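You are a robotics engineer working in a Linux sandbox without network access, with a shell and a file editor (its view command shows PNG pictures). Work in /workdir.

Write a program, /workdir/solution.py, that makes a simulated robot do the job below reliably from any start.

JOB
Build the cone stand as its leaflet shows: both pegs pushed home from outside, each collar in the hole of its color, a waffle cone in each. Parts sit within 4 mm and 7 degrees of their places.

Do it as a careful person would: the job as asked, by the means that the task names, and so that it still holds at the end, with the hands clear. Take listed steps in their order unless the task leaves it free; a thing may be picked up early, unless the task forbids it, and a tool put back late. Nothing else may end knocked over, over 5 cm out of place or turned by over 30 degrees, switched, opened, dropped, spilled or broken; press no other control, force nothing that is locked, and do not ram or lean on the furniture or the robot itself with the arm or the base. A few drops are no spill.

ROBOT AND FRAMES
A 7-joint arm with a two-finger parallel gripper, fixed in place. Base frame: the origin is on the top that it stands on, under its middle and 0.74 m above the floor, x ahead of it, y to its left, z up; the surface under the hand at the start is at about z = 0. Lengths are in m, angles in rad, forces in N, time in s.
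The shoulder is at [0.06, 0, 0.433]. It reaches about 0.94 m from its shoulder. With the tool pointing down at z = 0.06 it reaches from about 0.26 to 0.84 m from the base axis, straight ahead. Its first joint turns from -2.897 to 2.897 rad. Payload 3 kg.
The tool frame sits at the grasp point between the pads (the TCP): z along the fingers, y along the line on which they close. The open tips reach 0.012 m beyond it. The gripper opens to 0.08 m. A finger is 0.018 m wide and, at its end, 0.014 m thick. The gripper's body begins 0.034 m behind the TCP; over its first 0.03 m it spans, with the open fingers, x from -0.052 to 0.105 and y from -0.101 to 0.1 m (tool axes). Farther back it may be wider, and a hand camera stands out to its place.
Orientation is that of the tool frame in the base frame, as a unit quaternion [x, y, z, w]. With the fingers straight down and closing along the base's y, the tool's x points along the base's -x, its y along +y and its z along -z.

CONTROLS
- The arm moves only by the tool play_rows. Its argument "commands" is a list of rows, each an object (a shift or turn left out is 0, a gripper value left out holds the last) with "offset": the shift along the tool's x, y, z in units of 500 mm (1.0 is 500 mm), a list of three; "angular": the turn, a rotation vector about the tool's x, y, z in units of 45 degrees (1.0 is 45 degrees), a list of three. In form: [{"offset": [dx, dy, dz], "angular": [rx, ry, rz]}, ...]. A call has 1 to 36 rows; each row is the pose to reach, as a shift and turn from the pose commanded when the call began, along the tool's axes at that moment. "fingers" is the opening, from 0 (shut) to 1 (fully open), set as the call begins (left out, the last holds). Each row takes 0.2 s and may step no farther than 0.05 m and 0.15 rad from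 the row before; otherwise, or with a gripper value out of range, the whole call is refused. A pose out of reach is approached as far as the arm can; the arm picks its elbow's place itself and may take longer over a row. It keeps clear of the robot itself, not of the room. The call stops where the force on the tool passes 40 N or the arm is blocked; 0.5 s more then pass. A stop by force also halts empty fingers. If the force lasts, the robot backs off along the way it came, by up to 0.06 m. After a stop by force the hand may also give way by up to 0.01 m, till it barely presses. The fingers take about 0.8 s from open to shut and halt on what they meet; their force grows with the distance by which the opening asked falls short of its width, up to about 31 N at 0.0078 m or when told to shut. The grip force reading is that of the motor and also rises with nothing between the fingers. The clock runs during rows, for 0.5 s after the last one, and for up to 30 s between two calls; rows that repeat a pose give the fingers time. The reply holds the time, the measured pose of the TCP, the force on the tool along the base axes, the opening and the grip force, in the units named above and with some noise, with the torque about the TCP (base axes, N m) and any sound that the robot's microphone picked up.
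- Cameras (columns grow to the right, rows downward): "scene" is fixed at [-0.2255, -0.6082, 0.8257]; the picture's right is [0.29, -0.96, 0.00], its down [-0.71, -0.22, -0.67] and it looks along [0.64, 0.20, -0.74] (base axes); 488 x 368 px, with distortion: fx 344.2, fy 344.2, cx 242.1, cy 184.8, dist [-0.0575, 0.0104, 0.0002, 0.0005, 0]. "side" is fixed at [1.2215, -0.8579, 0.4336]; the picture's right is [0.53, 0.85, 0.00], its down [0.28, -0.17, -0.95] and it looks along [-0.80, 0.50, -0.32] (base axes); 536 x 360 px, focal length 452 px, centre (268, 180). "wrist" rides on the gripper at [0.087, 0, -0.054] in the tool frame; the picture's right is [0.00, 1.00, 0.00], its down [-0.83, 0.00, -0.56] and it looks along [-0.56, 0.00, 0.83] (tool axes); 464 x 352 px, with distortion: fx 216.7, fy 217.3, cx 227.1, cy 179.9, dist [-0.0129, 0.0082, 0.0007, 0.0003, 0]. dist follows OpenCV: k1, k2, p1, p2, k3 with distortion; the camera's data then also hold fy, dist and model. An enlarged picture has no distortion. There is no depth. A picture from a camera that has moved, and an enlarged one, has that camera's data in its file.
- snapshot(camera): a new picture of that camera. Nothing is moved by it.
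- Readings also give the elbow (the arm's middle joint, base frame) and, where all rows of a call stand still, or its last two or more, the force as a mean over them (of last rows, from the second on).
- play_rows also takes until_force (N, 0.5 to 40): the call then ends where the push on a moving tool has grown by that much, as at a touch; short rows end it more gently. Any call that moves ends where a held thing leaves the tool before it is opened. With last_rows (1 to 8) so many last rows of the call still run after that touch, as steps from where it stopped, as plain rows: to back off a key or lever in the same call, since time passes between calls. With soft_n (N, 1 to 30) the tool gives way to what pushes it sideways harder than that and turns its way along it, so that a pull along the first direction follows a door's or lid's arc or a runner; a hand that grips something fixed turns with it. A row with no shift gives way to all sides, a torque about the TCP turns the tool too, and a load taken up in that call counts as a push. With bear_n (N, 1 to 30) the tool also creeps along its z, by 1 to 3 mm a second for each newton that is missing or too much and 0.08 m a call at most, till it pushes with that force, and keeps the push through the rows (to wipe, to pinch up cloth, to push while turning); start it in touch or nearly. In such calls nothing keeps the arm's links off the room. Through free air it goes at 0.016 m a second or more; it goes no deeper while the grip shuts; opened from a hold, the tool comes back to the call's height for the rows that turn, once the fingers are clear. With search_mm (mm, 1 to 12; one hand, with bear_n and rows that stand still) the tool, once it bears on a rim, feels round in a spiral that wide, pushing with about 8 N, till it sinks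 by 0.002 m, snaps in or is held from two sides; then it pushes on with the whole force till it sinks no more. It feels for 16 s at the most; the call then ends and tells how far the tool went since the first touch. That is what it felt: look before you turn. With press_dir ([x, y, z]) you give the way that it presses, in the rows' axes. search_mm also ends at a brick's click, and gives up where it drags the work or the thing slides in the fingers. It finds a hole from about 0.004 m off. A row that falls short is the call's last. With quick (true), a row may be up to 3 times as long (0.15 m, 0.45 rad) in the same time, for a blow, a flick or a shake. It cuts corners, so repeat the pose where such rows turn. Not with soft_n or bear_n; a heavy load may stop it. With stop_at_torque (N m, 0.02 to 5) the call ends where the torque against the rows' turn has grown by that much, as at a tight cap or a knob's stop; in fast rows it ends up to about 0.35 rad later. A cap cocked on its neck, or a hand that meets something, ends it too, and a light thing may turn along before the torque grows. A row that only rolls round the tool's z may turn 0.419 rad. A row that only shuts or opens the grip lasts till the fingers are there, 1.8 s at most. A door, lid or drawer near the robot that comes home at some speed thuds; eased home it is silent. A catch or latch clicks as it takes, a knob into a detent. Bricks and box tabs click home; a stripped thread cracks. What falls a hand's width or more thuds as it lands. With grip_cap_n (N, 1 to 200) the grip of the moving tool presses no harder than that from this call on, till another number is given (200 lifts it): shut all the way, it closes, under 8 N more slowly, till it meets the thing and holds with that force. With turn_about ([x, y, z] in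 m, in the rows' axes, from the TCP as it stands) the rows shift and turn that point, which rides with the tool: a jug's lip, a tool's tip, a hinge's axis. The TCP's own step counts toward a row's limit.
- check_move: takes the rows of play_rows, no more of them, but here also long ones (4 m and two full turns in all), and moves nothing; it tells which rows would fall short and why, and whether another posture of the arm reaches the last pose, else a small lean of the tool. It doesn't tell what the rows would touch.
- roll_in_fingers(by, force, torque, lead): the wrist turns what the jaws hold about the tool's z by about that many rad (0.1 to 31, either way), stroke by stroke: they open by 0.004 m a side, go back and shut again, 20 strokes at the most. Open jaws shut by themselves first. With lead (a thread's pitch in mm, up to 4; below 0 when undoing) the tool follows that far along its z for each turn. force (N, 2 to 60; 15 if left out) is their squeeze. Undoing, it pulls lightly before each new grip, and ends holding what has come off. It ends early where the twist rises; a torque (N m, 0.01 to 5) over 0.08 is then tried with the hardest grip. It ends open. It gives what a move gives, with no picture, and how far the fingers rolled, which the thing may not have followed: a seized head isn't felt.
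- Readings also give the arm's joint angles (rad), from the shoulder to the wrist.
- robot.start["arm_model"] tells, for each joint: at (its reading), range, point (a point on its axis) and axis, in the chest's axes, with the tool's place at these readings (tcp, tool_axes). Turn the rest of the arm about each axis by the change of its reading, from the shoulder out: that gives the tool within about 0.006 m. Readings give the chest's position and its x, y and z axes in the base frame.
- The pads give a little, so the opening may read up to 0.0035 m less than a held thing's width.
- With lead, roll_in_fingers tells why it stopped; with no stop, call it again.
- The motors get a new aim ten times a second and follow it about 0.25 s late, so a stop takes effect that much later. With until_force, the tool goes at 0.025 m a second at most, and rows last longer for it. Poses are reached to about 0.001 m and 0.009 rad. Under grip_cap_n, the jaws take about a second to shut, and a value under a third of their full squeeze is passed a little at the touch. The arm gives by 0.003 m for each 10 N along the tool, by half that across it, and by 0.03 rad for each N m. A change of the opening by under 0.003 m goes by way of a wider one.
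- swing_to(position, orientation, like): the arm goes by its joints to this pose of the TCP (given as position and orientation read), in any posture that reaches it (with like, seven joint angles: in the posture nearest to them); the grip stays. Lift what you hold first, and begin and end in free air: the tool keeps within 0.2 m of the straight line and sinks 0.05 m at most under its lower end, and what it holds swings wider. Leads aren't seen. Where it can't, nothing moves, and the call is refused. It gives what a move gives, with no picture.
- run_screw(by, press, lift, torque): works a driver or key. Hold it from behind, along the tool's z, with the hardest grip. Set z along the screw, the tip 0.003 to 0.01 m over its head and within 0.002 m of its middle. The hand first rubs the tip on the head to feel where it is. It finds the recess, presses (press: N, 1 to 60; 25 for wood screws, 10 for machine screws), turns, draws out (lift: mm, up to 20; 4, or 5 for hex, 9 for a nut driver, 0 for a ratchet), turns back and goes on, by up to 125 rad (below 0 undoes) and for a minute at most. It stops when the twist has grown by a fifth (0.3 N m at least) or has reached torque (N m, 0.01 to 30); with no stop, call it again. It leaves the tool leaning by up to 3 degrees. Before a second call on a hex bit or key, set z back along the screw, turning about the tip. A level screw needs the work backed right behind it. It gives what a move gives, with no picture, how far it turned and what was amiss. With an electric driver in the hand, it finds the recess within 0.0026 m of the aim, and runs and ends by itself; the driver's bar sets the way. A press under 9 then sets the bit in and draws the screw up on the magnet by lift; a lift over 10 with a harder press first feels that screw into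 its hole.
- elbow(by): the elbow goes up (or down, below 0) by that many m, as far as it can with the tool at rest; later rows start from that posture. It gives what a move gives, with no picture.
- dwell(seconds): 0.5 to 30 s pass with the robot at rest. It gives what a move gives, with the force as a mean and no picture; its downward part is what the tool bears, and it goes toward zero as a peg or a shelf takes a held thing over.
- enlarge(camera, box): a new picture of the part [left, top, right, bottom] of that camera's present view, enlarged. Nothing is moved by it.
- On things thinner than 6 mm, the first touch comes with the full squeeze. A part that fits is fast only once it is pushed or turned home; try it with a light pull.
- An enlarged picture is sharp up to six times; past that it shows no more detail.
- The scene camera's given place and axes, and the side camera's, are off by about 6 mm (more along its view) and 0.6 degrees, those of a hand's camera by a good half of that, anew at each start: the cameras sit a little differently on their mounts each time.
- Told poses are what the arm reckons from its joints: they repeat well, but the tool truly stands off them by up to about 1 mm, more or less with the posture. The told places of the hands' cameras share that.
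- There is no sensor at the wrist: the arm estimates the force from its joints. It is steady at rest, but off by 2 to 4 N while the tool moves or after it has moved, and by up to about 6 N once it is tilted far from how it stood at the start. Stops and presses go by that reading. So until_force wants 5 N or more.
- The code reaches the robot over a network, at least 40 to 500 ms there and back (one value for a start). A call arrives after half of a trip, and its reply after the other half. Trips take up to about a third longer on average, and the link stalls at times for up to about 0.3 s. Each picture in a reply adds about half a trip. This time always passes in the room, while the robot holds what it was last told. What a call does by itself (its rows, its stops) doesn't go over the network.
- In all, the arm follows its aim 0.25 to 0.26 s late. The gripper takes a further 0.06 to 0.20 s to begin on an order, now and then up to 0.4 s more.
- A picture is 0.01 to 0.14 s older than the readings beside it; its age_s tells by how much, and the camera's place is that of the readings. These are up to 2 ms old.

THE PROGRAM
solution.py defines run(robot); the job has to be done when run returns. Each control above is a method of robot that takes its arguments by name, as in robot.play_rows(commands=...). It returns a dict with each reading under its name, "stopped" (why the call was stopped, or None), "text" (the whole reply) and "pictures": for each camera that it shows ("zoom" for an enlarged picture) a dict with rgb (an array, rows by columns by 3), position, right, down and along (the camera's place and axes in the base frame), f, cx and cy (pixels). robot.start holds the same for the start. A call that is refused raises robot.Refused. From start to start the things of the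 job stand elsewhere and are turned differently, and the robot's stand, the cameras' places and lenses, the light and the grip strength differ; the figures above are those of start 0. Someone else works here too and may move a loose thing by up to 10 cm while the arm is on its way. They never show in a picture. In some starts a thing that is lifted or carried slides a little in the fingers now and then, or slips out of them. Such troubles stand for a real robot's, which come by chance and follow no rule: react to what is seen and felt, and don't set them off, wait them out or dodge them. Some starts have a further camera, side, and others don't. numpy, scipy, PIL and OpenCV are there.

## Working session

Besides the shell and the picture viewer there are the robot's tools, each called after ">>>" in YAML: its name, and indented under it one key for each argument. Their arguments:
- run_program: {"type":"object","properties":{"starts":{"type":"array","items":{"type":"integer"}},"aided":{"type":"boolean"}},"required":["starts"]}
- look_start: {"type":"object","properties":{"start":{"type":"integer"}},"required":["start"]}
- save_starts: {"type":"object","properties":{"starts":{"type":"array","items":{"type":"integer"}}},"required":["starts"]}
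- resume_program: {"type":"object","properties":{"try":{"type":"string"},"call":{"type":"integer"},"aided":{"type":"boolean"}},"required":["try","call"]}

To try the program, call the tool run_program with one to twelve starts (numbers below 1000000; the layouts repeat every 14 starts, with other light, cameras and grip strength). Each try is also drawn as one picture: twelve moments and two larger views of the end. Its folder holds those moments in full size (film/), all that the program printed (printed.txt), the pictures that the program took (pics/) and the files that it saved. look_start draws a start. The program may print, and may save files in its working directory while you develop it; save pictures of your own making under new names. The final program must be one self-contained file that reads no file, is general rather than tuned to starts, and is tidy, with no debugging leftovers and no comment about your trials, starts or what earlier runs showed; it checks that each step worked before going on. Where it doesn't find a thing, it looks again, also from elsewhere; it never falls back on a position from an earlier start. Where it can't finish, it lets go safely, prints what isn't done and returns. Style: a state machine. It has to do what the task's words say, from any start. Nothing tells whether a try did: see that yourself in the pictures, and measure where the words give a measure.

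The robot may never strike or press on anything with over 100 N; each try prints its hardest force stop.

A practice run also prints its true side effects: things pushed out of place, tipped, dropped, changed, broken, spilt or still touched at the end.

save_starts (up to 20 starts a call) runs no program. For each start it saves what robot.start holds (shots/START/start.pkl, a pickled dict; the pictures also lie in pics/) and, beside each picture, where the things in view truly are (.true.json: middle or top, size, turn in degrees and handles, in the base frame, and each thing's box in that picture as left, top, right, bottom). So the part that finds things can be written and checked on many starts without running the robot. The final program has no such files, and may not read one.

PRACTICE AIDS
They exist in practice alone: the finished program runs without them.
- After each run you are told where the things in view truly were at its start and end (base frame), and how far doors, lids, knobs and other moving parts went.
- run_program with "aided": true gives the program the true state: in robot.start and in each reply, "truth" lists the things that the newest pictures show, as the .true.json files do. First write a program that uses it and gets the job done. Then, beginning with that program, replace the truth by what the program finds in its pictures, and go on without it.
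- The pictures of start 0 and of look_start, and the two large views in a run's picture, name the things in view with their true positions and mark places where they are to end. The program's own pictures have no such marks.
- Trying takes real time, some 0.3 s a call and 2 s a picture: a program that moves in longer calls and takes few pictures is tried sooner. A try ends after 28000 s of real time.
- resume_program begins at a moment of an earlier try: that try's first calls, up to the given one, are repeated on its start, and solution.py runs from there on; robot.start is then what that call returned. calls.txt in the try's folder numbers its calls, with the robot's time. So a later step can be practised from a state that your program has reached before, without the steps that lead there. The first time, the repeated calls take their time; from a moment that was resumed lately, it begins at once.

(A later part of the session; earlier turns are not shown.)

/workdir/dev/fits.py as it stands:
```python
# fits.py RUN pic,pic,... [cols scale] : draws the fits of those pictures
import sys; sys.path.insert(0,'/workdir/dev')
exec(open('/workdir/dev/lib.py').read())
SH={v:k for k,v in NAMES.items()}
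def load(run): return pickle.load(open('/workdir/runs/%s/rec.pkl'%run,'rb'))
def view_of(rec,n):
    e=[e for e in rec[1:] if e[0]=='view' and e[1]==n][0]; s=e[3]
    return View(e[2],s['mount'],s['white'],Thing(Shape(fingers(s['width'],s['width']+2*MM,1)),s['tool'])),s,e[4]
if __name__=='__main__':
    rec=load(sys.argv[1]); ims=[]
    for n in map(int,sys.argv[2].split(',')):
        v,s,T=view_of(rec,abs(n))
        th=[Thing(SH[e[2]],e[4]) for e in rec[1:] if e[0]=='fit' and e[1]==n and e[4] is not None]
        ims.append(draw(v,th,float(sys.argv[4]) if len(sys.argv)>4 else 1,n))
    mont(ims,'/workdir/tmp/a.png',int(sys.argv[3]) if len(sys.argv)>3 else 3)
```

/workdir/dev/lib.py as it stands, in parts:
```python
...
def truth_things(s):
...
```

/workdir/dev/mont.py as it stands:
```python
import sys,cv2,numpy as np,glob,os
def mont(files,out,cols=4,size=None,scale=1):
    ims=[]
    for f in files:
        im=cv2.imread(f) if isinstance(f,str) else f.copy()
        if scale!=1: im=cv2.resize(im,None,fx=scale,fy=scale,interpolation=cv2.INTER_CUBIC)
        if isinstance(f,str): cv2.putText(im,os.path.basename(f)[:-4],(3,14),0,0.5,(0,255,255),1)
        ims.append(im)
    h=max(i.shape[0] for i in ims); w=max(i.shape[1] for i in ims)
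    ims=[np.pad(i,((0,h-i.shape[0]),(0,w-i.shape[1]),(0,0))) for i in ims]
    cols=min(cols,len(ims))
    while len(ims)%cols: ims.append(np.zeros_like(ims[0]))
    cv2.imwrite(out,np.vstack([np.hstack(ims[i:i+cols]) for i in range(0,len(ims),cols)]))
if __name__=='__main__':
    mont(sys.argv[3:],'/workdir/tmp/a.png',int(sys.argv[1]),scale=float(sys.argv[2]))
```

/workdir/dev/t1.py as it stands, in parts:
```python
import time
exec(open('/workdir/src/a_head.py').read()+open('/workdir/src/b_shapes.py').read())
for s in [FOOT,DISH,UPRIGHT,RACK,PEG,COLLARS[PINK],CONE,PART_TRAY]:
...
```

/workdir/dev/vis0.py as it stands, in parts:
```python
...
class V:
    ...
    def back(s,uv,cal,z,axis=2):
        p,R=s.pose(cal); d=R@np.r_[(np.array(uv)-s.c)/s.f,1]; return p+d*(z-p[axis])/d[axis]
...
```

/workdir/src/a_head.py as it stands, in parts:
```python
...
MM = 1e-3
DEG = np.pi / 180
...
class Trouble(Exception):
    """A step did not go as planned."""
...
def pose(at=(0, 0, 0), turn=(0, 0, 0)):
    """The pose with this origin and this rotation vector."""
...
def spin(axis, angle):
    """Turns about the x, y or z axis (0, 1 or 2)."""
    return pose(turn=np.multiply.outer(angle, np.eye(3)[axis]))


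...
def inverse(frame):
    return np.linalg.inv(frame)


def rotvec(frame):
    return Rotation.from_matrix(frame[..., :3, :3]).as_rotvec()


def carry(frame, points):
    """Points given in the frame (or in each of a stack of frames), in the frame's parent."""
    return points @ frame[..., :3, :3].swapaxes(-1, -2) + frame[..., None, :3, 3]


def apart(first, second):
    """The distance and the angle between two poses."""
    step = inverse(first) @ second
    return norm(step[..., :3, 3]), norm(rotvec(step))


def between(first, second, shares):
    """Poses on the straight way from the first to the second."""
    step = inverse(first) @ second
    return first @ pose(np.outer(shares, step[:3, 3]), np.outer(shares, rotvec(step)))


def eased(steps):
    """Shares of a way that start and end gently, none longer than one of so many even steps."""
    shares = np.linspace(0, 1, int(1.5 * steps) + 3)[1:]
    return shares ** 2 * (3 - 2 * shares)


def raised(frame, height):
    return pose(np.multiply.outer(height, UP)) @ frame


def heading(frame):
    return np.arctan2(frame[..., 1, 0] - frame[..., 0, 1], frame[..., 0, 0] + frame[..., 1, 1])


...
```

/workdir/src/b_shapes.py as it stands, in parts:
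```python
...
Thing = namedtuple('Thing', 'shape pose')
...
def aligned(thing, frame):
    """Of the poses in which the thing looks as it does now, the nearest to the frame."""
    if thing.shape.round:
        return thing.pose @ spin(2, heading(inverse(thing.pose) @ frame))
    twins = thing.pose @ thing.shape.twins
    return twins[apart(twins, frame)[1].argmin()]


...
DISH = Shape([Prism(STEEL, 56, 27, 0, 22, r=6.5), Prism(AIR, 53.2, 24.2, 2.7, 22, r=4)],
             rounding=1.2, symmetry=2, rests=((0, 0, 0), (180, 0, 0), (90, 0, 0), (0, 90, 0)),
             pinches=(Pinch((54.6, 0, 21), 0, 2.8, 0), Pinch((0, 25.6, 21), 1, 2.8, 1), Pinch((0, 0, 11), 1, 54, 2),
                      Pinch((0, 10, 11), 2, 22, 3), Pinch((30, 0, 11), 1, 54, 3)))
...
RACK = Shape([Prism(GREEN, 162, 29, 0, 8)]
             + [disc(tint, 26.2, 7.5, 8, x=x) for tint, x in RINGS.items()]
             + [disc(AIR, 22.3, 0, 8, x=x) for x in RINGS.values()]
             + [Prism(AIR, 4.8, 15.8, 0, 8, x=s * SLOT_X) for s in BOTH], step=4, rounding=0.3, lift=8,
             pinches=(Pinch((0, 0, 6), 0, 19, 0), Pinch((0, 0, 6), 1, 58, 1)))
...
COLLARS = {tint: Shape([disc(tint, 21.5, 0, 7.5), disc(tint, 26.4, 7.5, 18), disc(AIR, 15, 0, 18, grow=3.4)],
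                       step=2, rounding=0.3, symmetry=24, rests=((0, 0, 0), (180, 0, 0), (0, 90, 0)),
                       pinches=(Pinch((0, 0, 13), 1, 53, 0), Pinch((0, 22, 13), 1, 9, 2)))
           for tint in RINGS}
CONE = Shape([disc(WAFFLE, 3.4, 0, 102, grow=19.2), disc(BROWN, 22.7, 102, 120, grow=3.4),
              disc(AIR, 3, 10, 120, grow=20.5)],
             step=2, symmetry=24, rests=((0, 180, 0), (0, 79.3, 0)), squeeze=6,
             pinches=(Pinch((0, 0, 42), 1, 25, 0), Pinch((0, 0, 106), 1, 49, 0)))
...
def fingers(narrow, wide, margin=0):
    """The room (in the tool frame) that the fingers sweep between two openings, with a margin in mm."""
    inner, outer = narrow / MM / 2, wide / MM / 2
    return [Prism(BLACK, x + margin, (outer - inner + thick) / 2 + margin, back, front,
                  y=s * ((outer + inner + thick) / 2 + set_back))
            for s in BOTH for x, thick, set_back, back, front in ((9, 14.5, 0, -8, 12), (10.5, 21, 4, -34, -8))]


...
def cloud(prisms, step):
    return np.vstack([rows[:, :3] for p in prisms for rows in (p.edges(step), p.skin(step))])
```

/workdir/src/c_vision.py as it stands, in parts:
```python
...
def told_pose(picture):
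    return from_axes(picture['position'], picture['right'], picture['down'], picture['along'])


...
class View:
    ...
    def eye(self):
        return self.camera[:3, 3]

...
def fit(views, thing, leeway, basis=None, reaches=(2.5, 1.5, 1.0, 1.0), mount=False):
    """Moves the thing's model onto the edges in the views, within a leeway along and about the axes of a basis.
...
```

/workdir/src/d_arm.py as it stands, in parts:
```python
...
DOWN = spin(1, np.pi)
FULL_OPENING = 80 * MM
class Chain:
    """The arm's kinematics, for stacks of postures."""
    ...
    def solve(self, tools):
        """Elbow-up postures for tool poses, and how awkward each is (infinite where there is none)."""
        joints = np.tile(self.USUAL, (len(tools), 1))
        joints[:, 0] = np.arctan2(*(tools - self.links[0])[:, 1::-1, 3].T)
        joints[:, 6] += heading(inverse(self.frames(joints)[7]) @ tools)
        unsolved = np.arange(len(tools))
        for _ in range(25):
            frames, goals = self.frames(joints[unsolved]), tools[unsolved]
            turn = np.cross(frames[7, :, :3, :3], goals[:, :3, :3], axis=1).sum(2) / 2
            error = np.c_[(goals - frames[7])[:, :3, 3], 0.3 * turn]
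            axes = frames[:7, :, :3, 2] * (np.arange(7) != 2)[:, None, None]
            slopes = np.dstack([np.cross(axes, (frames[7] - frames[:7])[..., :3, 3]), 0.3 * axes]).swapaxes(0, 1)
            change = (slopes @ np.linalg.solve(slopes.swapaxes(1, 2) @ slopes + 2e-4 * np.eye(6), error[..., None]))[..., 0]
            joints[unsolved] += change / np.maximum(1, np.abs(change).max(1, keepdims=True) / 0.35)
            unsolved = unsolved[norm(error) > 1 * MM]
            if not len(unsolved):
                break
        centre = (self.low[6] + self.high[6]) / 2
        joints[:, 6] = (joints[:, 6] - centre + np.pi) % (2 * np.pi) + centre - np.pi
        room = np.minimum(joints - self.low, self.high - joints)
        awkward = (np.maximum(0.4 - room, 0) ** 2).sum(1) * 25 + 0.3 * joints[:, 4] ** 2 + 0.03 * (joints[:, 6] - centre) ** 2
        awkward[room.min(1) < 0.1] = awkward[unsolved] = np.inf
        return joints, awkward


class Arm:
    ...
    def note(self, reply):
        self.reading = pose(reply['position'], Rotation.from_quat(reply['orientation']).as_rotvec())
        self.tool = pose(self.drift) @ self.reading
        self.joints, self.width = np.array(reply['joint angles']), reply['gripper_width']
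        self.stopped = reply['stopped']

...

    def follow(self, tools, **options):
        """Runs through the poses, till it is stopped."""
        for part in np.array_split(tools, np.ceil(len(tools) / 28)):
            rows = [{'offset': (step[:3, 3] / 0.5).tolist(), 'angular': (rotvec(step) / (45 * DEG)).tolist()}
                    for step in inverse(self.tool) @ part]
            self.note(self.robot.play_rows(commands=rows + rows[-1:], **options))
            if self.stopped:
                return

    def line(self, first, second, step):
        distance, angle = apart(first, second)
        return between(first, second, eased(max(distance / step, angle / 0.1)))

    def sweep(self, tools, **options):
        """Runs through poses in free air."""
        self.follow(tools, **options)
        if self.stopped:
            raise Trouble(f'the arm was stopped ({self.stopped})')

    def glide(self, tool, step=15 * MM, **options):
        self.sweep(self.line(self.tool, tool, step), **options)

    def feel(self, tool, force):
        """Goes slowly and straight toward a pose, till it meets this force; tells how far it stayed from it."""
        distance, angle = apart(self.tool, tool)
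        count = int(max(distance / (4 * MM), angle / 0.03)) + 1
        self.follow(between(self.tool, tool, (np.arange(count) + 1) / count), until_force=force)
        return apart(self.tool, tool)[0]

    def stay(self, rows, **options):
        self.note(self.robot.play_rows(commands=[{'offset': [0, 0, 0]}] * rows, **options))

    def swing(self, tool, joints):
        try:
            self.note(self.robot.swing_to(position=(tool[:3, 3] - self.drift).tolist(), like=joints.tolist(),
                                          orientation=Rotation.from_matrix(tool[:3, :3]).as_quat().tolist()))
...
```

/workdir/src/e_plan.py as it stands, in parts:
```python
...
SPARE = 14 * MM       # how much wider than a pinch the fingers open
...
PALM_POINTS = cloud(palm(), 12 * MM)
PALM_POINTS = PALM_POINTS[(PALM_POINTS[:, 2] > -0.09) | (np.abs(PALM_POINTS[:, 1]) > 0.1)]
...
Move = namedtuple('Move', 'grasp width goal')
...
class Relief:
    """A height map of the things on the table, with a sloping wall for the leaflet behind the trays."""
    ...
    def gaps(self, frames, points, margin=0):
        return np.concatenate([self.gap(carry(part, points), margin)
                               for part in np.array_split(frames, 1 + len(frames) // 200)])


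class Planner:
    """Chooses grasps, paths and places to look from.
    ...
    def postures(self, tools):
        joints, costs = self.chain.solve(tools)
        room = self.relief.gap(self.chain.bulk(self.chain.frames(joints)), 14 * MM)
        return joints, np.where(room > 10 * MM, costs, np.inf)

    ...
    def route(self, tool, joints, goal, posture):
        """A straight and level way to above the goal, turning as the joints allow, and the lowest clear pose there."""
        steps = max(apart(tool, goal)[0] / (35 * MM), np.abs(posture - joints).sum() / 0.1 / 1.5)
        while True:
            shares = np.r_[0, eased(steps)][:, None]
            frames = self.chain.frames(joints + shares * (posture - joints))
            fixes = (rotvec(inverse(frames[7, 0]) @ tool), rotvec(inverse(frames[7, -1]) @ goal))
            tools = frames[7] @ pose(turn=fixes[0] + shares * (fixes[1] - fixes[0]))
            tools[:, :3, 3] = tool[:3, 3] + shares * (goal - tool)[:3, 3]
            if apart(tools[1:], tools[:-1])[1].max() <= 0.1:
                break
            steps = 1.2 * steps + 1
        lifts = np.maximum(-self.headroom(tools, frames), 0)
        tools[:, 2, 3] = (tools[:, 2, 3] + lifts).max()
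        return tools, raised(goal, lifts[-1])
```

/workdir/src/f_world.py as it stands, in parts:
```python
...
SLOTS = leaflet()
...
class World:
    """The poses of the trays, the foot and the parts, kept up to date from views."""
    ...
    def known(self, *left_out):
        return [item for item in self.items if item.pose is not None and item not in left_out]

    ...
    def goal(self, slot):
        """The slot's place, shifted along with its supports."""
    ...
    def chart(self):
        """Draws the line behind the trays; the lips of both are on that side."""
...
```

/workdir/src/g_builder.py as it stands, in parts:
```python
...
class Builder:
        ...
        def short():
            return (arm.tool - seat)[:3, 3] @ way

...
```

View /workdir/tmp/a.png

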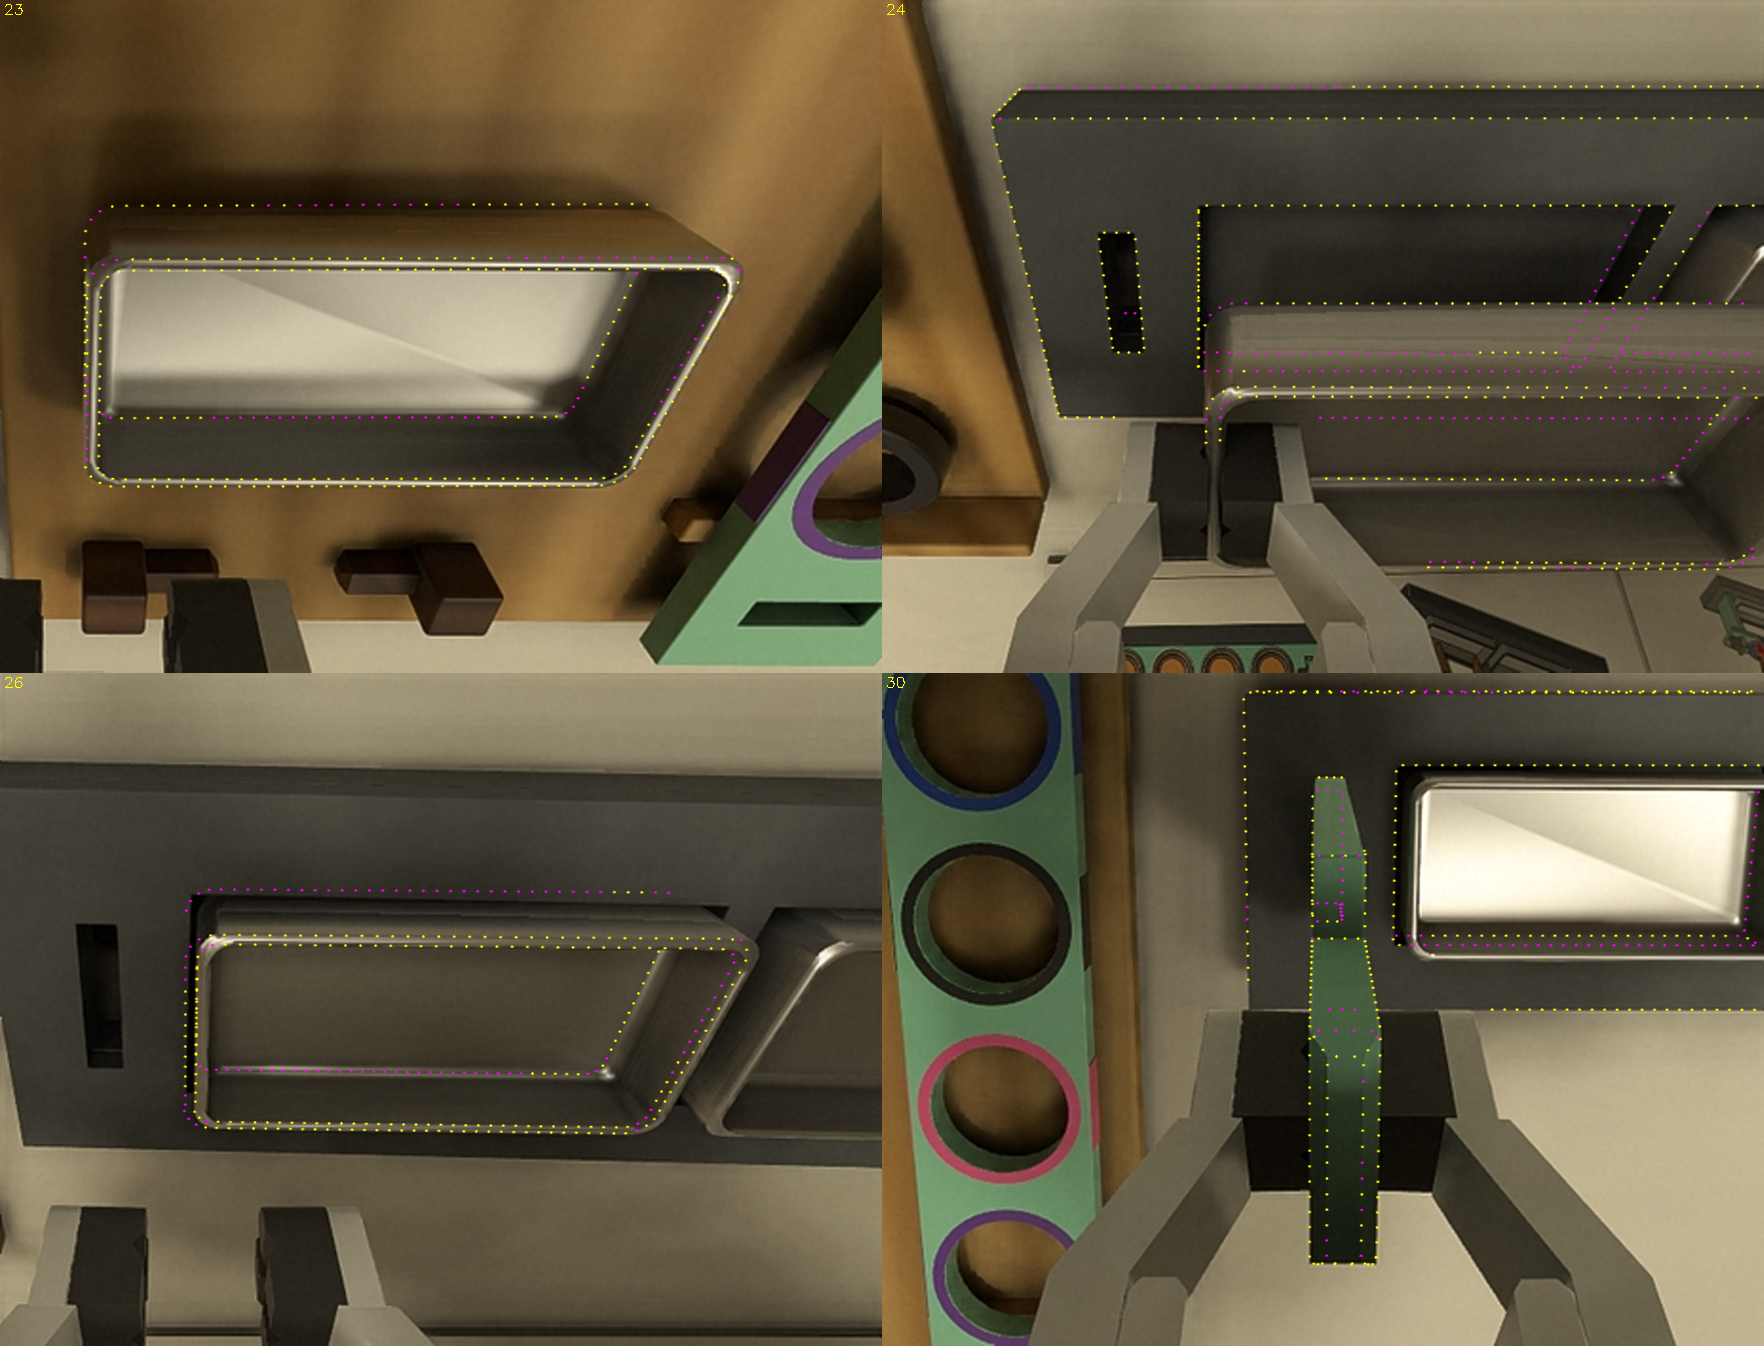

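```bash
cd /workdir && cat > dev/ih.py <<'EOF'
import sys; sys.argv=['x']; __name__='x'
exec(open('/workdir/dev/fits.py').read())
rec=load('014_start0')
FIRM=np.array([0.3*MM,0.3*MM,0.3*MM,0.005,0.005,0.005]); SLID=np.array([2*MM,0.5*MM,2*MM,0.01,0.05,0.01])
for n in (17,24,29,34,39,44):
    v,s,T=view_of(rec,n)
    e=[e for e in rec[1:] if e[0]=='fit' and e[1]==n][0]; sh=SH[e[2]]; tool=s['tool']; prior=e[3]
    out=[]
    for d,r in (((0,0,0),0),((2,0,0),0),((-2,0,0),0),((0,0,2),0),((0,0,-2),0),((0,0,-4),0),((2.2,0,-3.3),0),((0,0,0),3),((0,0,0),-3),((0,0,0),6)):
        p=tool@pose(np.array(d)*MM,(0,r*DEG,0))@inverse(tool)@prior
        m=fit([v],Thing(sh,p),FIRM,tool,reaches=(1.5,1,1)); m2=fit([v],Thing(sh,p),SLID,tool,reaches=(4,2.5,1.5,1,1))
        dd=[inverse(tool)@x.pose@inverse(prior)@tool for x in (m,m2)]
        out.append('  %s r%d firm %.2f %s %.1f | slid %.2f %s %.1f'%(d,r,m.support,dd[0][[0,2],3]*1e3,rotvec(dd[0])[1]/DEG,m2.support,dd[1][[0,2],3]*1e3,rotvec(dd[1])[1]/DEG))
    if n in (24,29,39,44): print(n,e[2]); print('\n'.join(out))
    else: print(n,e[2],out[0])
EOF
python3 dev/ih.py
```

```text
17 dish   (0, 0, 0) r0 firm 0.61 [-0.14 -0.08] -0.3 | slid 0.86 [-1.52  0.66] -1.3
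24 dish
  (0, 0, 0) r0 firm 0.71 [-0.01  0.05] -0.3 | slid 0.83 [-1.04  0.74] -1.5
  (2, 0, 0) r0 firm 0.51 [ 1.77 -0.16] 0.3 | slid 0.80 [-0.63  0.49] -1.4
  (-2, 0, 0) r0 firm 0.70 [-1.74  0.15] 0.0 | slid 0.74 [-0.77 -0.53] 0.4
  (0, 0, 2) r0 firm 0.42 [0.   1.96] -0.1 | slid 0.79 [-1.45  1.27] -1.4
  (0, 0, -2) r0 firm 0.60 [ 0.23 -1.81] -0.2 | slid 0.79 [-0.74 -0.32] -3.2
  (0, 0, -4) r0 firm 0.40 [ 0.2  -3.68] 0.2 | slid 0.65 [ 1.3  -3.17] -1.3
  (2.2, 0, -3.3) r0 firm 0.58 [ 2.07 -3.35] -0.3 | slid 0.62 [ 1.07 -2.49] -0.6
  (0, 0, 0) r3 firm 0.56 [-0.1  -0.01] 2.9 | slid 0.71 [-0.8  -0.36] 0.5
  (0, 0, 0) r-3 firm 0.77 [-0.38 -0.27] -3.1 | slid 0.81 [-1.17  0.05] -3.5
  (0, 0, 0) r6 firm 0.29 [-0.2  -0.18] 6.0 | slid 0.70 [-1.12  0.03] 0.7
29 upright
  (0, 0, 0) r0 firm 0.84 [0.34 0.41] 0.0 | slid 0.89 [ 1.65 -0.02] 0.1
  (2, 0, 0) r0 firm 0.89 [ 1.91 -0.13] 0.0 | slid 0.88 [ 1.83 -0.12] 0.0
  (-2, 0, 0) r0 firm 0.61 [-2.03 -0.12] 0.0 | slid 0.90 [1.48 0.08] 0.1
  (0, 0, 2) r0 firm 0.77 [0.01 1.86] 0.1 | slid 0.89 [1.56 0.05] 0.1
  (0, 0, -2) r0 firm 0.71 [-0.05 -2.08] 0.0 | slid 0.88 [ 1.76 -0.09] 0.1
  (0, 0, -4) r0 firm 0.59 [ 0.05 -3.91] 0.0 | slid 0.74 [ 0.95 -2.38] 1.2
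  (2.2, 0, -3.3) r0 firm 0.67 [ 2.15 -3.32] 0.0 | slid 0.88 [ 2.   -0.24] -0.0
  (0, 0, 0) r3 firm 0.82 [0.19 0.33] 3.0 | slid 0.89 [ 1.62 -0.  ] 0.1
  (0, 0, 0) r-3 firm 0.76 [0.08 0.09] -3.0 | slid 0.88 [ 1.7  -0.04] 0.1
  (0, 0, 0) r6 firm 0.78 [0.04 0.11] 6.0 | slid 0.89 [1.57 0.02] 0.1
34 upright   (0, 0, 0) r0 firm 0.86 [-0.15 -0.37] -0.1 | slid 0.86 [ 0.28 -0.75] -0.4
39 rack
  (0, 0, 0) r0 firm 0.92 [ 0.63 -0.12] -0.1 | slid 0.92 [ 0.79 -0.2 ] -0.1
  (2, 0, 0) r0 firm 0.93 [ 1.03 -0.3 ] 0.0 | slid 0.93 [ 0.79 -0.2 ] -0.1
  (-2, 0, 0) r0 firm 0.39 [-1.53  0.36] 0.2 | slid 0.92 [ 0.77 -0.19] -0.1
  (0, 0, 2) r0 firm 0.49 [-0.55  1.46] 0.4 | slid 0.92 [ 0.78 -0.19] -0.1
  (0, 0, -2) r0 firm 0.24 [-0.09 -1.91] 0.1 | slid 0.92 [ 0.79 -0.2 ] -0.1
  (0, 0, -4) r0 firm 0.09 [ 0.12 -3.66] -0.1 | slid 0.19 [-3.22 -1.22] 1.9
  (2.2, 0, -3.3) r0 firm 0.38 [ 2.76 -2.82] -0.2 | slid 0.92 [ 0.8  -0.21] -0.1
  (0, 0, 0) r3 firm 0.39 [ 0.08 -0.25] 2.8 | slid 0.92 [ 0.79 -0.2 ] -0.1
  (0, 0, 0) r-3 firm 0.71 [-0.06 -0.49] -2.8 | slid 0.93 [ 0.78 -0.19] -0.1
  (0, 0, 0) r6 firm 0.31 [ 0.12 -0.01] 5.9 | slid 0.92 [ 0.79 -0.2 ] -0.1
44 peg
  (0, 0, 0) r0 firm 0.58 [-0.16 -0.19] 0.0 | slid 0.59 [ 1.55 -1.98] -1.8
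  (2, 0, 0) r0 firm 0.18 [ 1.88 -0.2 ] -0.0 | slid 0.79 [-0.36 -0.63] 1.1
  (-2, 0, 0) r0 firm 0.77 [-1.83  0.25] 0.1 | slid 0.58 [-0.26 -0.96] -2.1
  (0, 0, 2) r0 firm 0.08 [-0.05  1.94] -0.0 | slid 0.81 [-1.15 -0.09] 1.0
  (0, 0, -2) r0 firm 0.54 [-0.1 -2.2] -0.1 | slid 0.59 [ 2.   -2.29] -1.7
  (0, 0, -4) r0 firm 0.24 [ 0.05 -3.92] -0.0 | slid 0.52 [ 1.71 -3.48] -1.0
  (2.2, 0, -3.3) r0 firm 0.62 [ 2.22 -3.34] -0.0 | slid 0.75 [ 2.81 -2.87] -1.5
  (0, 0, 0) r3 firm 0.78 [-0.3  -0.46] 3.0 | slid 0.80 [-1.25 -0.09] 2.2
  (0, 0, 0) r-3 firm 0.68 [-0.12 -0.14] -3.1 | slid 0.58 [ 1.39 -1.85] -2.0
  (0, 0, 0) r6 firm 0.29 [-0.1  -0.19] 6.0 | slid 0.80 [-1.29 -0.09] 2.7
```

```bash
cd /workdir && cp -r src src_014 && python3 - <<'EOF'
import re
def sub(f,a,b):
    s=open('src/'+f).read(); assert s.count(a)==1,(f,a,s.count(a)); open('src/'+f,'w').write(s.replace(a,b))
sub('a_head.py','''    """Poses on the straight way from the first to the second."""
    step = inverse(first) @ second
    return first @ pose(np.outer(shares, step[:3, 3]), np.outer(shares, rotvec(step)))


def eased(steps):
    """Shares of a way that start and end gently, none longer than one of so many even steps."""
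    shares = np.linspace(0, 1, int(1.5 * steps) + 3)[1:]
    return shares ** 2 * (3 - 2 * shares)
''','''    """Poses on the straight way from the first to the second."""
    step = inverse(first) @ second
    return first @ pose(shares[:, None] * step[..., :3, 3], shares[:, None] * rotvec(step))


def paced(chain, step, turn=0.14):
    """Poses along a chain of poses, at most a step and a turn apart, that start and end gently."""
    chain = np.array(chain)
    distances, angles = apart(chain[:-1], chain[1:])
    efforts = np.r_[0, np.cumsum(np.maximum(distances / step, angles / turn) + 1e-9)]
    ramp = np.arange(np.ceil(efforts[-1]) + 2 if efforts[-1] > 0.1 else 1) + 1
    shares = np.cumsum(np.minimum(np.minimum(ramp, ramp[::-1]), 3))
    marks = np.interp(shares / shares[-1] * efforts[-1], efforts, np.arange(len(chain)))
    links = np.minimum(marks.astype(int), len(chain) - 2)
    return between(chain[links], chain[links + 1], marks - links)
''')
s=open('src/d_arm.py').read()
a=s.index('    def follow('); b=s.index('    def stay(')
s=s[:a]+'''    def follow(self, tools, **options):
        """Runs through the poses; False if it is stopped or falls short."""
        for part in np.array_split(tools, np.ceil(len(tools) / 35)):
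            rows = [{'offset': (step[:3, 3] / 0.5).tolist(), 'angular': (rotvec(step) / (45 * DEG)).tolist()}
                    for step in inverse(self.tool) @ part]
            self.note(self.robot.play_rows(commands=rows + rows[-1:], **options))
            if self.stopped or np.greater(apart(self.tool, part[-1]), (10 * MM, 4 * DEG)).any():
                return False
        return True

    def sweep(self, chains, step=40 * MM, **options):
        """Runs along chains of poses in free air; False if it falls short."""
        arrived = self.follow(np.concatenate([paced(chain, step) for chain in chains]), **options)
        if self.stopped:
            raise Trouble(f'the arm was stopped ({self.stopped})')
        return arrived

    def glide(self, tool, step=25 * MM):
        self.sweep([(self.tool, tool)], step)

    def rise_to(self, height):
        if height > self.tool[2, 3]:
            self.glide(raised(self.tool, height - self.tool[2, 3]))

    def feel(self, tool, force):
        """Goes slowly and straight toward a pose, till it meets this force; tells how far it stayed from it."""
        distance, angle = apart(self.tool, tool)
        count = int(max(distance / (4.8 * MM), angle / 0.04)) + 1
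        self.follow(between(self.tool, tool, (np.arange(count) + 1) / count), until_force=force)
        return apart(self.tool, tool)[0]

    def open(self, width):
        self.stay(4, fingers=min(float(width) / FULL_OPENING, 1.0))

'''+s[b:]
open('src/d_arm.py','w').write(s)
s=open('src/e_plan.py').read()
a=s.index('        steps = max(apart(tool, goal)[0] / (35'); b=s.index('        lifts = np.maximum(')
s=s[:a]+'''        count = int(max(apart(tool, goal)[0] / (20 * MM), np.abs(posture - joints).sum() / 0.1)) + 2
        shares = np.linspace(0, 1, count)[:, None]
        frames = self.chain.frames(joints + shares * (posture - joints))
        fixes = (rotvec(inverse(frames[7, 0]) @ tool), rotvec(inverse(frames[7, -1]) @ goal))
        tools = frames[7] @ pose(turn=fixes[0] + shares * (fixes[1] - fixes[0]))
        tools[:, :3, 3] = tool[:3, 3] + shares * (goal - tool)[:3, 3]
'''+s[b:]
open('src/e_plan.py','w').write(s)
EOF
cat > dev/rd.py <<'EOF'
import sys; sys.argv=['x']; __name__='x'
exec(open('/workdir/dev/fits.py').read())
rec=load('014_start0')
def world_of(s):
    w=World()
    for i,(p,l,r) in zip(w.items,s['items']): i.pose,i.last,i.refuted=p,l,list(r)
    w.back=s['back']; return w
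s=[e for e in rec[1:] if e[0]=='state' and e[1]=='redirect'][0][3]
w=world_of(s); part=w.items[s['part']]; move=Move(*s['move']); ch=Chain(rec[0])
R=Relief(w.known(part),w.back); goal=aligned(Thing(DISH,w.goal(SLOTS[0])),move.goal); tool=goal@move.grasp
print(tool[:3,3]*1e3,rotvec(tool@inverse(spin(2,heading(tool@DOWN))@DOWN))/DEG)
for pts,m in ((cloud(fingers(move.width,move.width+SPARE,-1.5),5*MM),0),(PALM_POINTS,6*MM)): print(R.gaps(tool[None],pts,m)*1e3)
print(Planner(ch,R,None,0).postures(tool[None]))
EOF
python3 dev/rd.py
```

```text
[ 352.3  -290.93   40.62] [-1.37  0.58  0.  ]
[4.24]
[49.28]
(array([[-0.67,  0.66,  0.  ,  2.51,  0.52, -0.04, -2.78]]), array([inf]))
```

```bash
cd /workdir && python3 - <<'EOF'
def sub(f,a,b):
    s=open('src/'+f).read(); assert s.count(a)==1,(f,a,s.count(a)); open('src/'+f,'w').write(s.replace(a,b))
sub('d_arm.py',"axes = frames[:7, :, :3, 2] * (np.arange(7) != 2)[:, None, None]","axes = frames[:7, :, :3, 2] * self.READINESS[:, None, None]")
sub('d_arm.py',"""            change = (slopes @ np.linalg.solve(slopes.swapaxes(1, 2) @ slopes + 2e-4 * np.eye(6), error[..., None]))[..., 0]
""","""            pull = np.linalg.solve(slopes.swapaxes(1, 2) @ slopes + 1e-4 * np.eye(6), error[..., None])
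            change = (slopes @ pull)[..., 0] * self.READINESS
""")
sub('d_arm.py',"""    BALL =""","""    READINESS = np.array([1, 1, 0.5, 1, 1, 1, 1])
    BALL =""")
EOF
python3 dev/rd.py; cat dev/p1.py; python3 dev/p1.py '[0,3]' | cut -c1-190
```

```text
[ 352.3  -290.93   40.62] [-1.37  0.58  0.  ]
[4.24]
[49.28]
(array([[-0.74,  0.65, -0.05,  2.53, -0.08, -0.05, -2.28]]), array([0.07]))
# plans for all slots on true layouts
exec(open('/workdir/dev/lib.py').read())
class FR:
    Refused=KeyError
for s in eval(sys.argv[1]):
    R=FR(); R.start=pickle.load(open(f'/workdir/shots/{s}/start.pkl','rb')); B=Builder(R); W=B.world; T=truth_things(s)
    for t in T:
        it=next(i for i in W.items if i.shape is t.shape and i.pose is None); it.pose=t.pose
    if len(W.missing())>2: print(s,'incomplete',[NAMES[i.shape] for i in W.missing()]); continue
    rack=[t for t in T if t.shape is RACK][0]; W.trays[0].pose=raised(rack.pose@spin(2,-np.pi/2)@pose((-0.080,0.0055,0)),-0.018)
    C=[t.pose[:3,3] for t in T if t.shape in COLLARS.values()]; K=[t.pose[:3,3] for t in T if t.shape is CONE]
    d=C[-1]-C[0]; W.trays[1].pose=pose(((np.mean(C,0)+np.mean(K,0))/2+(0.001,0.004,0))*(1,1,0),(0,0,np.arctan2(d[1],d[0])-np.pi/2))
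    W.chart(); print('--- start',s)
    while B.choose()==B.plan:
        t0=time.time(); r=B.plan()
        if r!=B.inspect: print('FAIL',B.slot.name); break
        a,b=B.part.pose@B.move.grasp,B.move.goal@B.move.grasp; q,c=B.arm.chain.solve(np.array([a,b]))
        print('%-26s w%2.0f'%(B.slot.name,B.move.width*1e3),*['[%4.0f %4.0f %5.1f] tilt %3.0f cam %4.0f c%.1f |'%(*t[:3,3]*1e3,np.degrees(np.arccos(-t[2,2]*0.999999))*np.sign(t[2,0]),np.degrees(np.arctan2(t[1,0],t[0,0])),cc) for t,cc in zip((a,b),c)],'%.1fs'%(time.time()-t0))
        B.part.pose=raised(B.move.goal,-3*MM*B.interim)
--- start 0
left dish                  w 3 [ 152 -322  33.0] tilt   0 cam   90 c0.3 | [ 350 -290  39.0] tilt   0 cam  -90 c0.1 | 2.5s
right dish                 w 3 [  42 -407  33.0] tilt  -0 cam   90 c0.0 | [ 584 -290  39.0] tilt  -0 cam  -90 c0.1 | 0.6s
left upright               w 8 [ 112 -233 128.8] tilt  25 cam   90 c1.7 | [ 327 -291 123.8] tilt  25 cam   90 c0.1 | 1.8s
right upright              w 8 [  57 -233 128.8] tilt  25 cam   90 c1.9 | [ 607 -291 123.8] tilt  25 cam   90 c0.1 | 0.9s
rack                       w19 [ 222 -343  24.0] tilt   0 cam  180 c0.0 | [ 467 -290 112.0] tilt   0 cam   90 c0.1 | 1.9s
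left peg                   w16 [ 139 -482  25.0] tilt  -0 cam   -0 c0.3 | [ 311 -290 129.4] tilt  -0 cam  180 c0.2 | 0.5s
right peg                  w16 [  45 -482  25.0] tilt   0 cam    0 c0.2 | [ 623 -290 129.4] tilt   0 cam  180 c0.0 | 0.3s
purple collar              w53 [ 705 -300  35.0] tilt   5 cam  135 c0.0 | [ 375 -290 131.5] tilt   5 cam  165 c0.0 | 1.0s
pink collar                w53 [ 702 -466  34.8] tilt -10 cam  150 c0.1 | [ 434 -289 131.3] tilt -10 cam  150 c0.0 | 1.5s
black collar               w 9 [ 697 -236  34.3] tilt  20 cam  150 c0.0 | [ 496 -312 130.8] tilt  20 cam  165 c0.0 | 0.8s
blue collar                w53 [ 704 -383  31.5] tilt  -0 cam -165 c0.0 | [ 560 -290 128.0] tilt  -0 cam -165 c0.0 | 1.2s
cone in the purple collar  w25 [ 795 -299  90.3] tilt -55 cam -180 c0.7 | [ 438 -450  16.9] tilt  46 cam -180 c0.1 | 3.9s
cone in the purple collar  w49 [ 367 -450  30.1] tilt  34 cam   -0 c0.6 | [ 377 -295 155.0] tilt -45 cam  -60 c0.2 | 0.4s
cone in the pink collar    w25 [ 796 -218  90.3] tilt -55 cam -120 c0.3 | [ 438 -450  16.9] tilt  46 cam -180 c0.1 | 2.9s
cone in the pink collar    w49 [ 367 -450  30.1] tilt  34 cam   -0 c0.6 | [ 440 -294 155.0] tilt -45 cam  -45 c0.2 | 0.6s
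cone in the black collar   w25 [ 797 -379  92.2] tilt -45 cam  105 c0.4 | [ 227 -402  27.5] tilt  56 cam  150 c0.1 | 3.4s
cone in the black collar   w49 [ 162 -365  38.6] tilt  49 cam  -30 c1.4 | [ 501 -293 156.4] tilt -30 cam  -45 c0.2 | 0.6s
cone in the blue collar    w25 [ 794 -466  92.2] tilt -45 cam  165 c1.2 | [ 227 -402  27.5] tilt  56 cam  150 c0.1 | 3.0s
cone in the blue collar    w49 [ 162 -365  38.6] tilt  49 cam  -30 c1.4 | [ 563 -293 156.4] tilt -30 cam  -45 c0.1 | 0.6s
--- start 3
left dish                  w 3 [ 148 -313  33.0] tilt   0 cam   92 c0.6 | [ 454 -311  39.0] tilt   0 cam   96 c0.1 | 0.2s
right dish                 w 3 [  40 -402  33.0] tilt  -0 cam   92 c0.0 | [ 577 -298  39.0] tilt  -0 cam  -84 c0.1 | 0.4s
left upright               w 8 [ 106 -226 128.8] tilt  25 cam   92 c2.0 | [ 322 -325 123.8] tilt  25 cam   96 c0.1 | 0.5s
right upright              w 8 [  51 -227 128.8] tilt  25 cam   92 c2.1 | [ 600 -296 123.8] tilt  25 cam   96 c0.1 | 0.4s
rack                       w19 [ 218 -332  28.0] tilt   0 cam -178 c0.0 | [ 461 -310 116.0] tilt   0 cam   96 c0.1 | 0.1s
left peg                   w16 [ 139 -474  25.0] tilt  -0 cam    2 c0.2 | [ 306 -326 129.4] tilt  -0 cam -174 c0.0 | 0.2s
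right peg                  w16 [  45 -476  25.0] tilt   0 cam    2 c0.2 | [ 616 -294 129.4] tilt   0 cam -174 c0.0 | 0.2s
purple collar              w53 [ 708 -293  35.0] tilt   5 cam -135 c0.0 | [ 370 -320 131.5] tilt   5 cam  171 c0.0 | 0.8s
pink collar                w53 [ 704 -461  34.8] tilt -10 cam  150 c0.1 | [ 428 -312 131.3] tilt -10 cam  156 c0.0 | 0.7s
black collar               w 9 [ 700 -231  34.6] tilt  15 cam  150 c0.0 | [ 486 -328 131.1] tilt  15 cam  156 c0.0 | 0.4s
blue collar                w53 [ 706 -378  31.5] tilt  -0 cam -165 c0.0 | [ 553 -300 128.0] tilt  -0 cam -159 c0.0 | 0.6s
There is no way to grip the cone in the purple collar.
FAIL cone in the purple collar
```

```bash
cd /workdir && python3 dev/mont.py 3 1.2 shots/0/pics/000_scene.png shots/0/pics/000_side.png shots/3/pics/000_scene.png runs/014_start0/pics/005_zoom.png runs/014_start0/pics/019_zoom.png runs/014_start0/pics/044_zoom.png; python3 dev/p1.py 'range(14)' | grep -v "dish\|upright\|rack\|peg" | cut -c1-140 > tmp/p1.txt; grep -c . tmp/p1.txt; grep "start\|FAIL\|incomplete\| w 9" tmp/p1.txt
```

```text
148
--- start 0
black collar               w 9 [ 697 -236  34.3] tilt  20 cam  150 c0.0 | [ 496 -312 130.8] tilt  20 cam  165 c0.0 | 0.9s
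--- start 1
black collar               w 9 [ 646 -236  34.6] tilt  15 cam  150 c0.0 | [ 438 -317 131.1] tilt  15 cam  160 c0.0 | 0.4s
--- start 2
black collar               w 9 [ 646 -236  34.6] tilt  15 cam  150 c0.0 | [ 428 -331 131.1] tilt  15 cam  154 c0.0 | 0.4s
--- start 3
black collar               w 9 [ 700 -231  34.6] tilt  15 cam  150 c0.0 | [ 486 -328 131.1] tilt  15 cam  156 c0.0 | 0.3s
FAIL cone in the purple collar
--- start 4
black collar               w 9 [ 646 -236  34.6] tilt  15 cam  150 c0.0 | [ 434 -314 131.1] tilt  15 cam  161 c0.0 | 0.3s
FAIL cone in the purple collar
--- start 5
black collar               w 9 [ 696 -236  34.6] tilt  15 cam  150 c0.0 | [ 475 -334 131.1] tilt  15 cam  159 c0.0 | 0.4s
--- start 6
black collar               w 9 [ 696 -236  34.6] tilt  15 cam  150 c0.0 | [ 476 -318 131.1] tilt  15 cam  164 c0.0 | 0.3s
--- start 7
purple collar              w 9 [ 710 -278  31.5] tilt  -0 cam  165 c0.0 | [ 371 -317 128.0] tilt  -0 cam -177 c0.0 | 0.7s
black collar               w 9 [ 697 -236  34.3] tilt  20 cam  150 c0.0 | [ 490 -354 130.8] tilt  20 cam  153 c0.0 | 0.4s
FAIL cone in the pink collar
--- start 8
black collar               w 9 [ 696 -236  34.6] tilt  15 cam  150 c0.0 | [ 473 -331 131.1] tilt  15 cam  162 c0.0 | 0.4s
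--- start 9
--- start 10
FAIL cone in the purple collar
--- start 11
black collar               w 9 [ 647 -236  34.3] tilt  20 cam  150 c0.0 | [ 440 -355 130.8] tilt  20 cam  151 c0.0 | 0.4s
FAIL cone in the purple collar
--- start 12
black collar               w 9 [ 690 -232  34.8] tilt  10 cam  135 c0.0 | [ 481 -359 131.3] tilt  10 cam  171 c0.0 | 0.4s
--- start 13
FAIL cone in the purple collar
```

View /workdir/tmp/a.png

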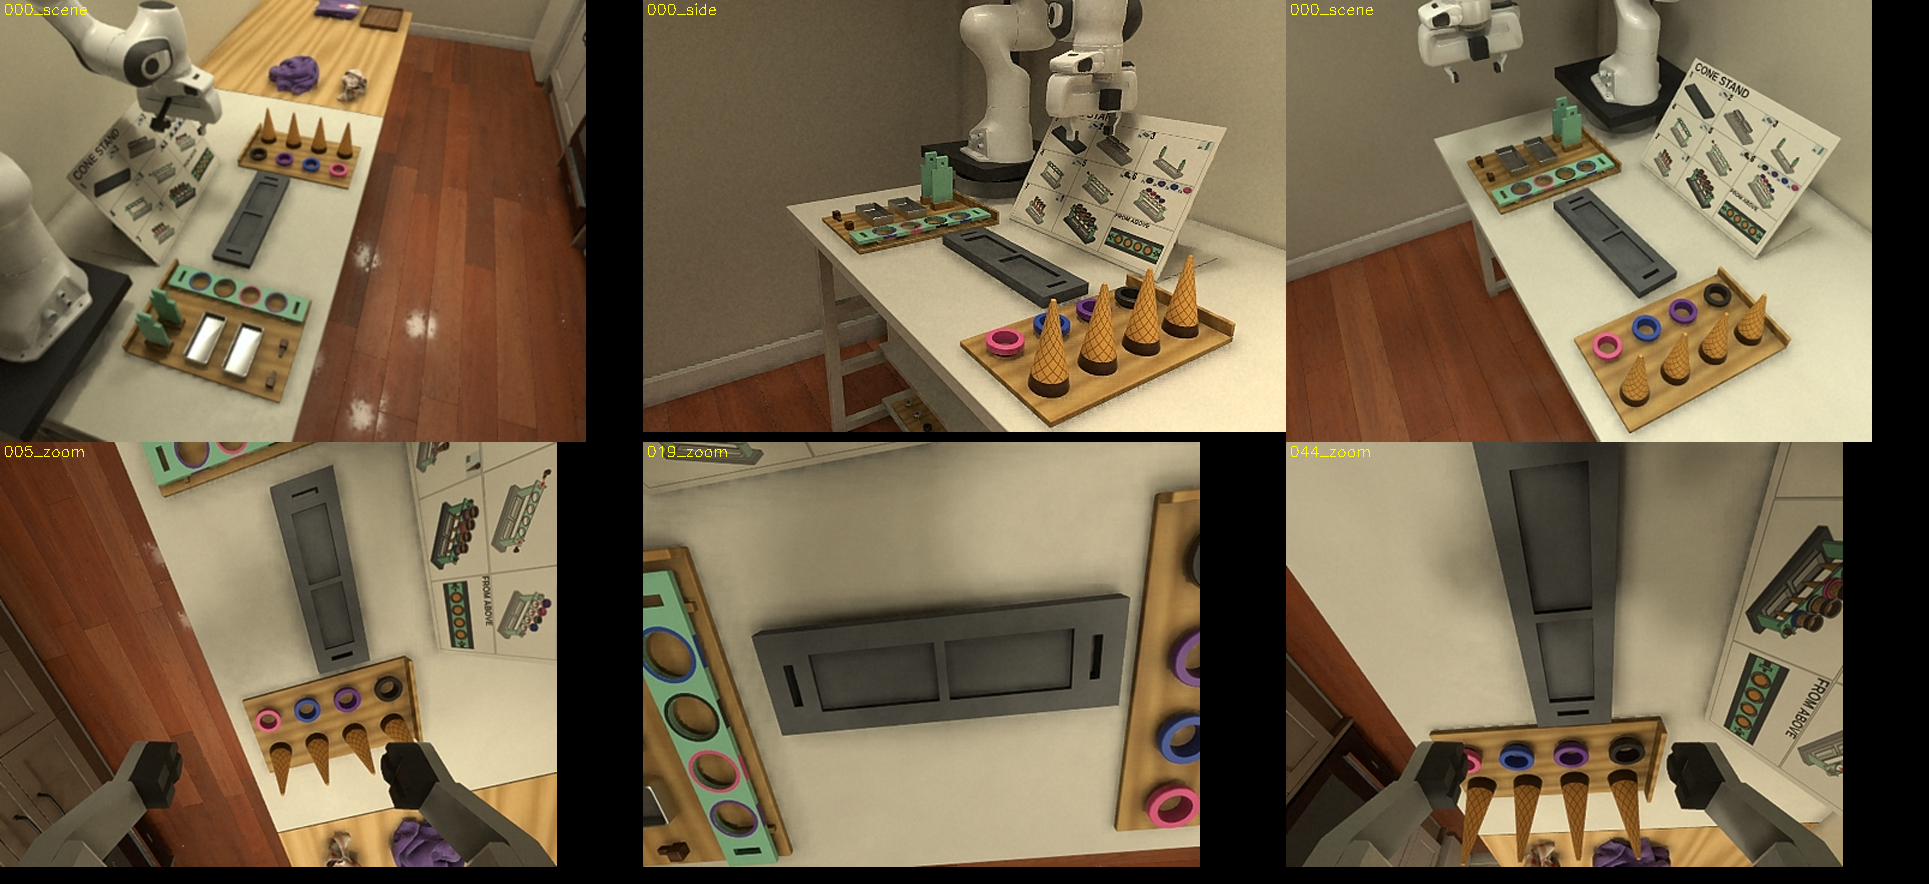

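```bash
cd /workdir && cat > dev/ortho.py <<'EOF'
exec(open('/workdir/dev/lib.py').read())
ims=[]
for s in range(14):
    T=truth_things(s)
    rack=[t for t in T if t.shape is RACK][0]; t0=raised(rack.pose@spin(2,-np.pi/2)@pose((-0.080,0.0055,0)),-0.018)
    C=[t.pose[:3,3] for t in T if t.shape in COLLARS.values()]; K=[t.pose[:3,3] for t in T if t.shape is CONE]
    d=C[-1]-C[0]; t1=pose(((np.mean(C,0)+np.mean(K,0))/2+(0.001,0.004,0))*(1,1,0),(0,0,np.arctan2(d[1],d[0])-np.pi/2))
    W=World(); W.trays[0].pose,W.trays[1].pose=t0,t1; W.chart()
    j=json.load(open(f'/workdir/shots/{s}/pics/000_scene.json')); im=cv2.imread(f'/workdir/shots/{s}/pics/000_scene.png')
    u,v=np.meshgrid(np.arange(-450,450,2)*MM,np.arange(160,-160,-2)*MM)
    P=carry(W.back,np.c_[u.ravel(),v.ravel(),0*u.ravel()]); P[:,2]=0
    Rm=np.array([j['right'],j['down'],j['along']]); L=(P-j['position'])@Rm.T
    px=cv2.projectPoints(L,np.zeros(3),np.zeros(3),np.array([[j['f'],0,j['cx']],[0,j.get('fy',j['f']),j['cy']],[0,0,1.]]),np.array(j.get('dist',[0]*5),float))[0].reshape(*u.shape,2).astype(np.float32)
    o=cv2.remap(im,px,None,cv2.INTER_CUBIC)
    for x in (-300,-200,200,300): cv2.line(o,((x+450)//2,0),((x+450)//2,160),(0,255,255),1)
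    cv2.line(o,(0,80),(450,80),(255,0,255),1)
    cv2.putText(o,'%d  %.0f %.0f %.1f'%(s,*W.back[:2,3]*1e3,heading(W.back)/DEG),(3,14),0,0.5,(0,0,255),1); ims.append(o)
mont(ims,'/workdir/tmp/a.png',3,scale=1.4)
EOF
python3 dev/ortho.py
```

```text
(no output)
```

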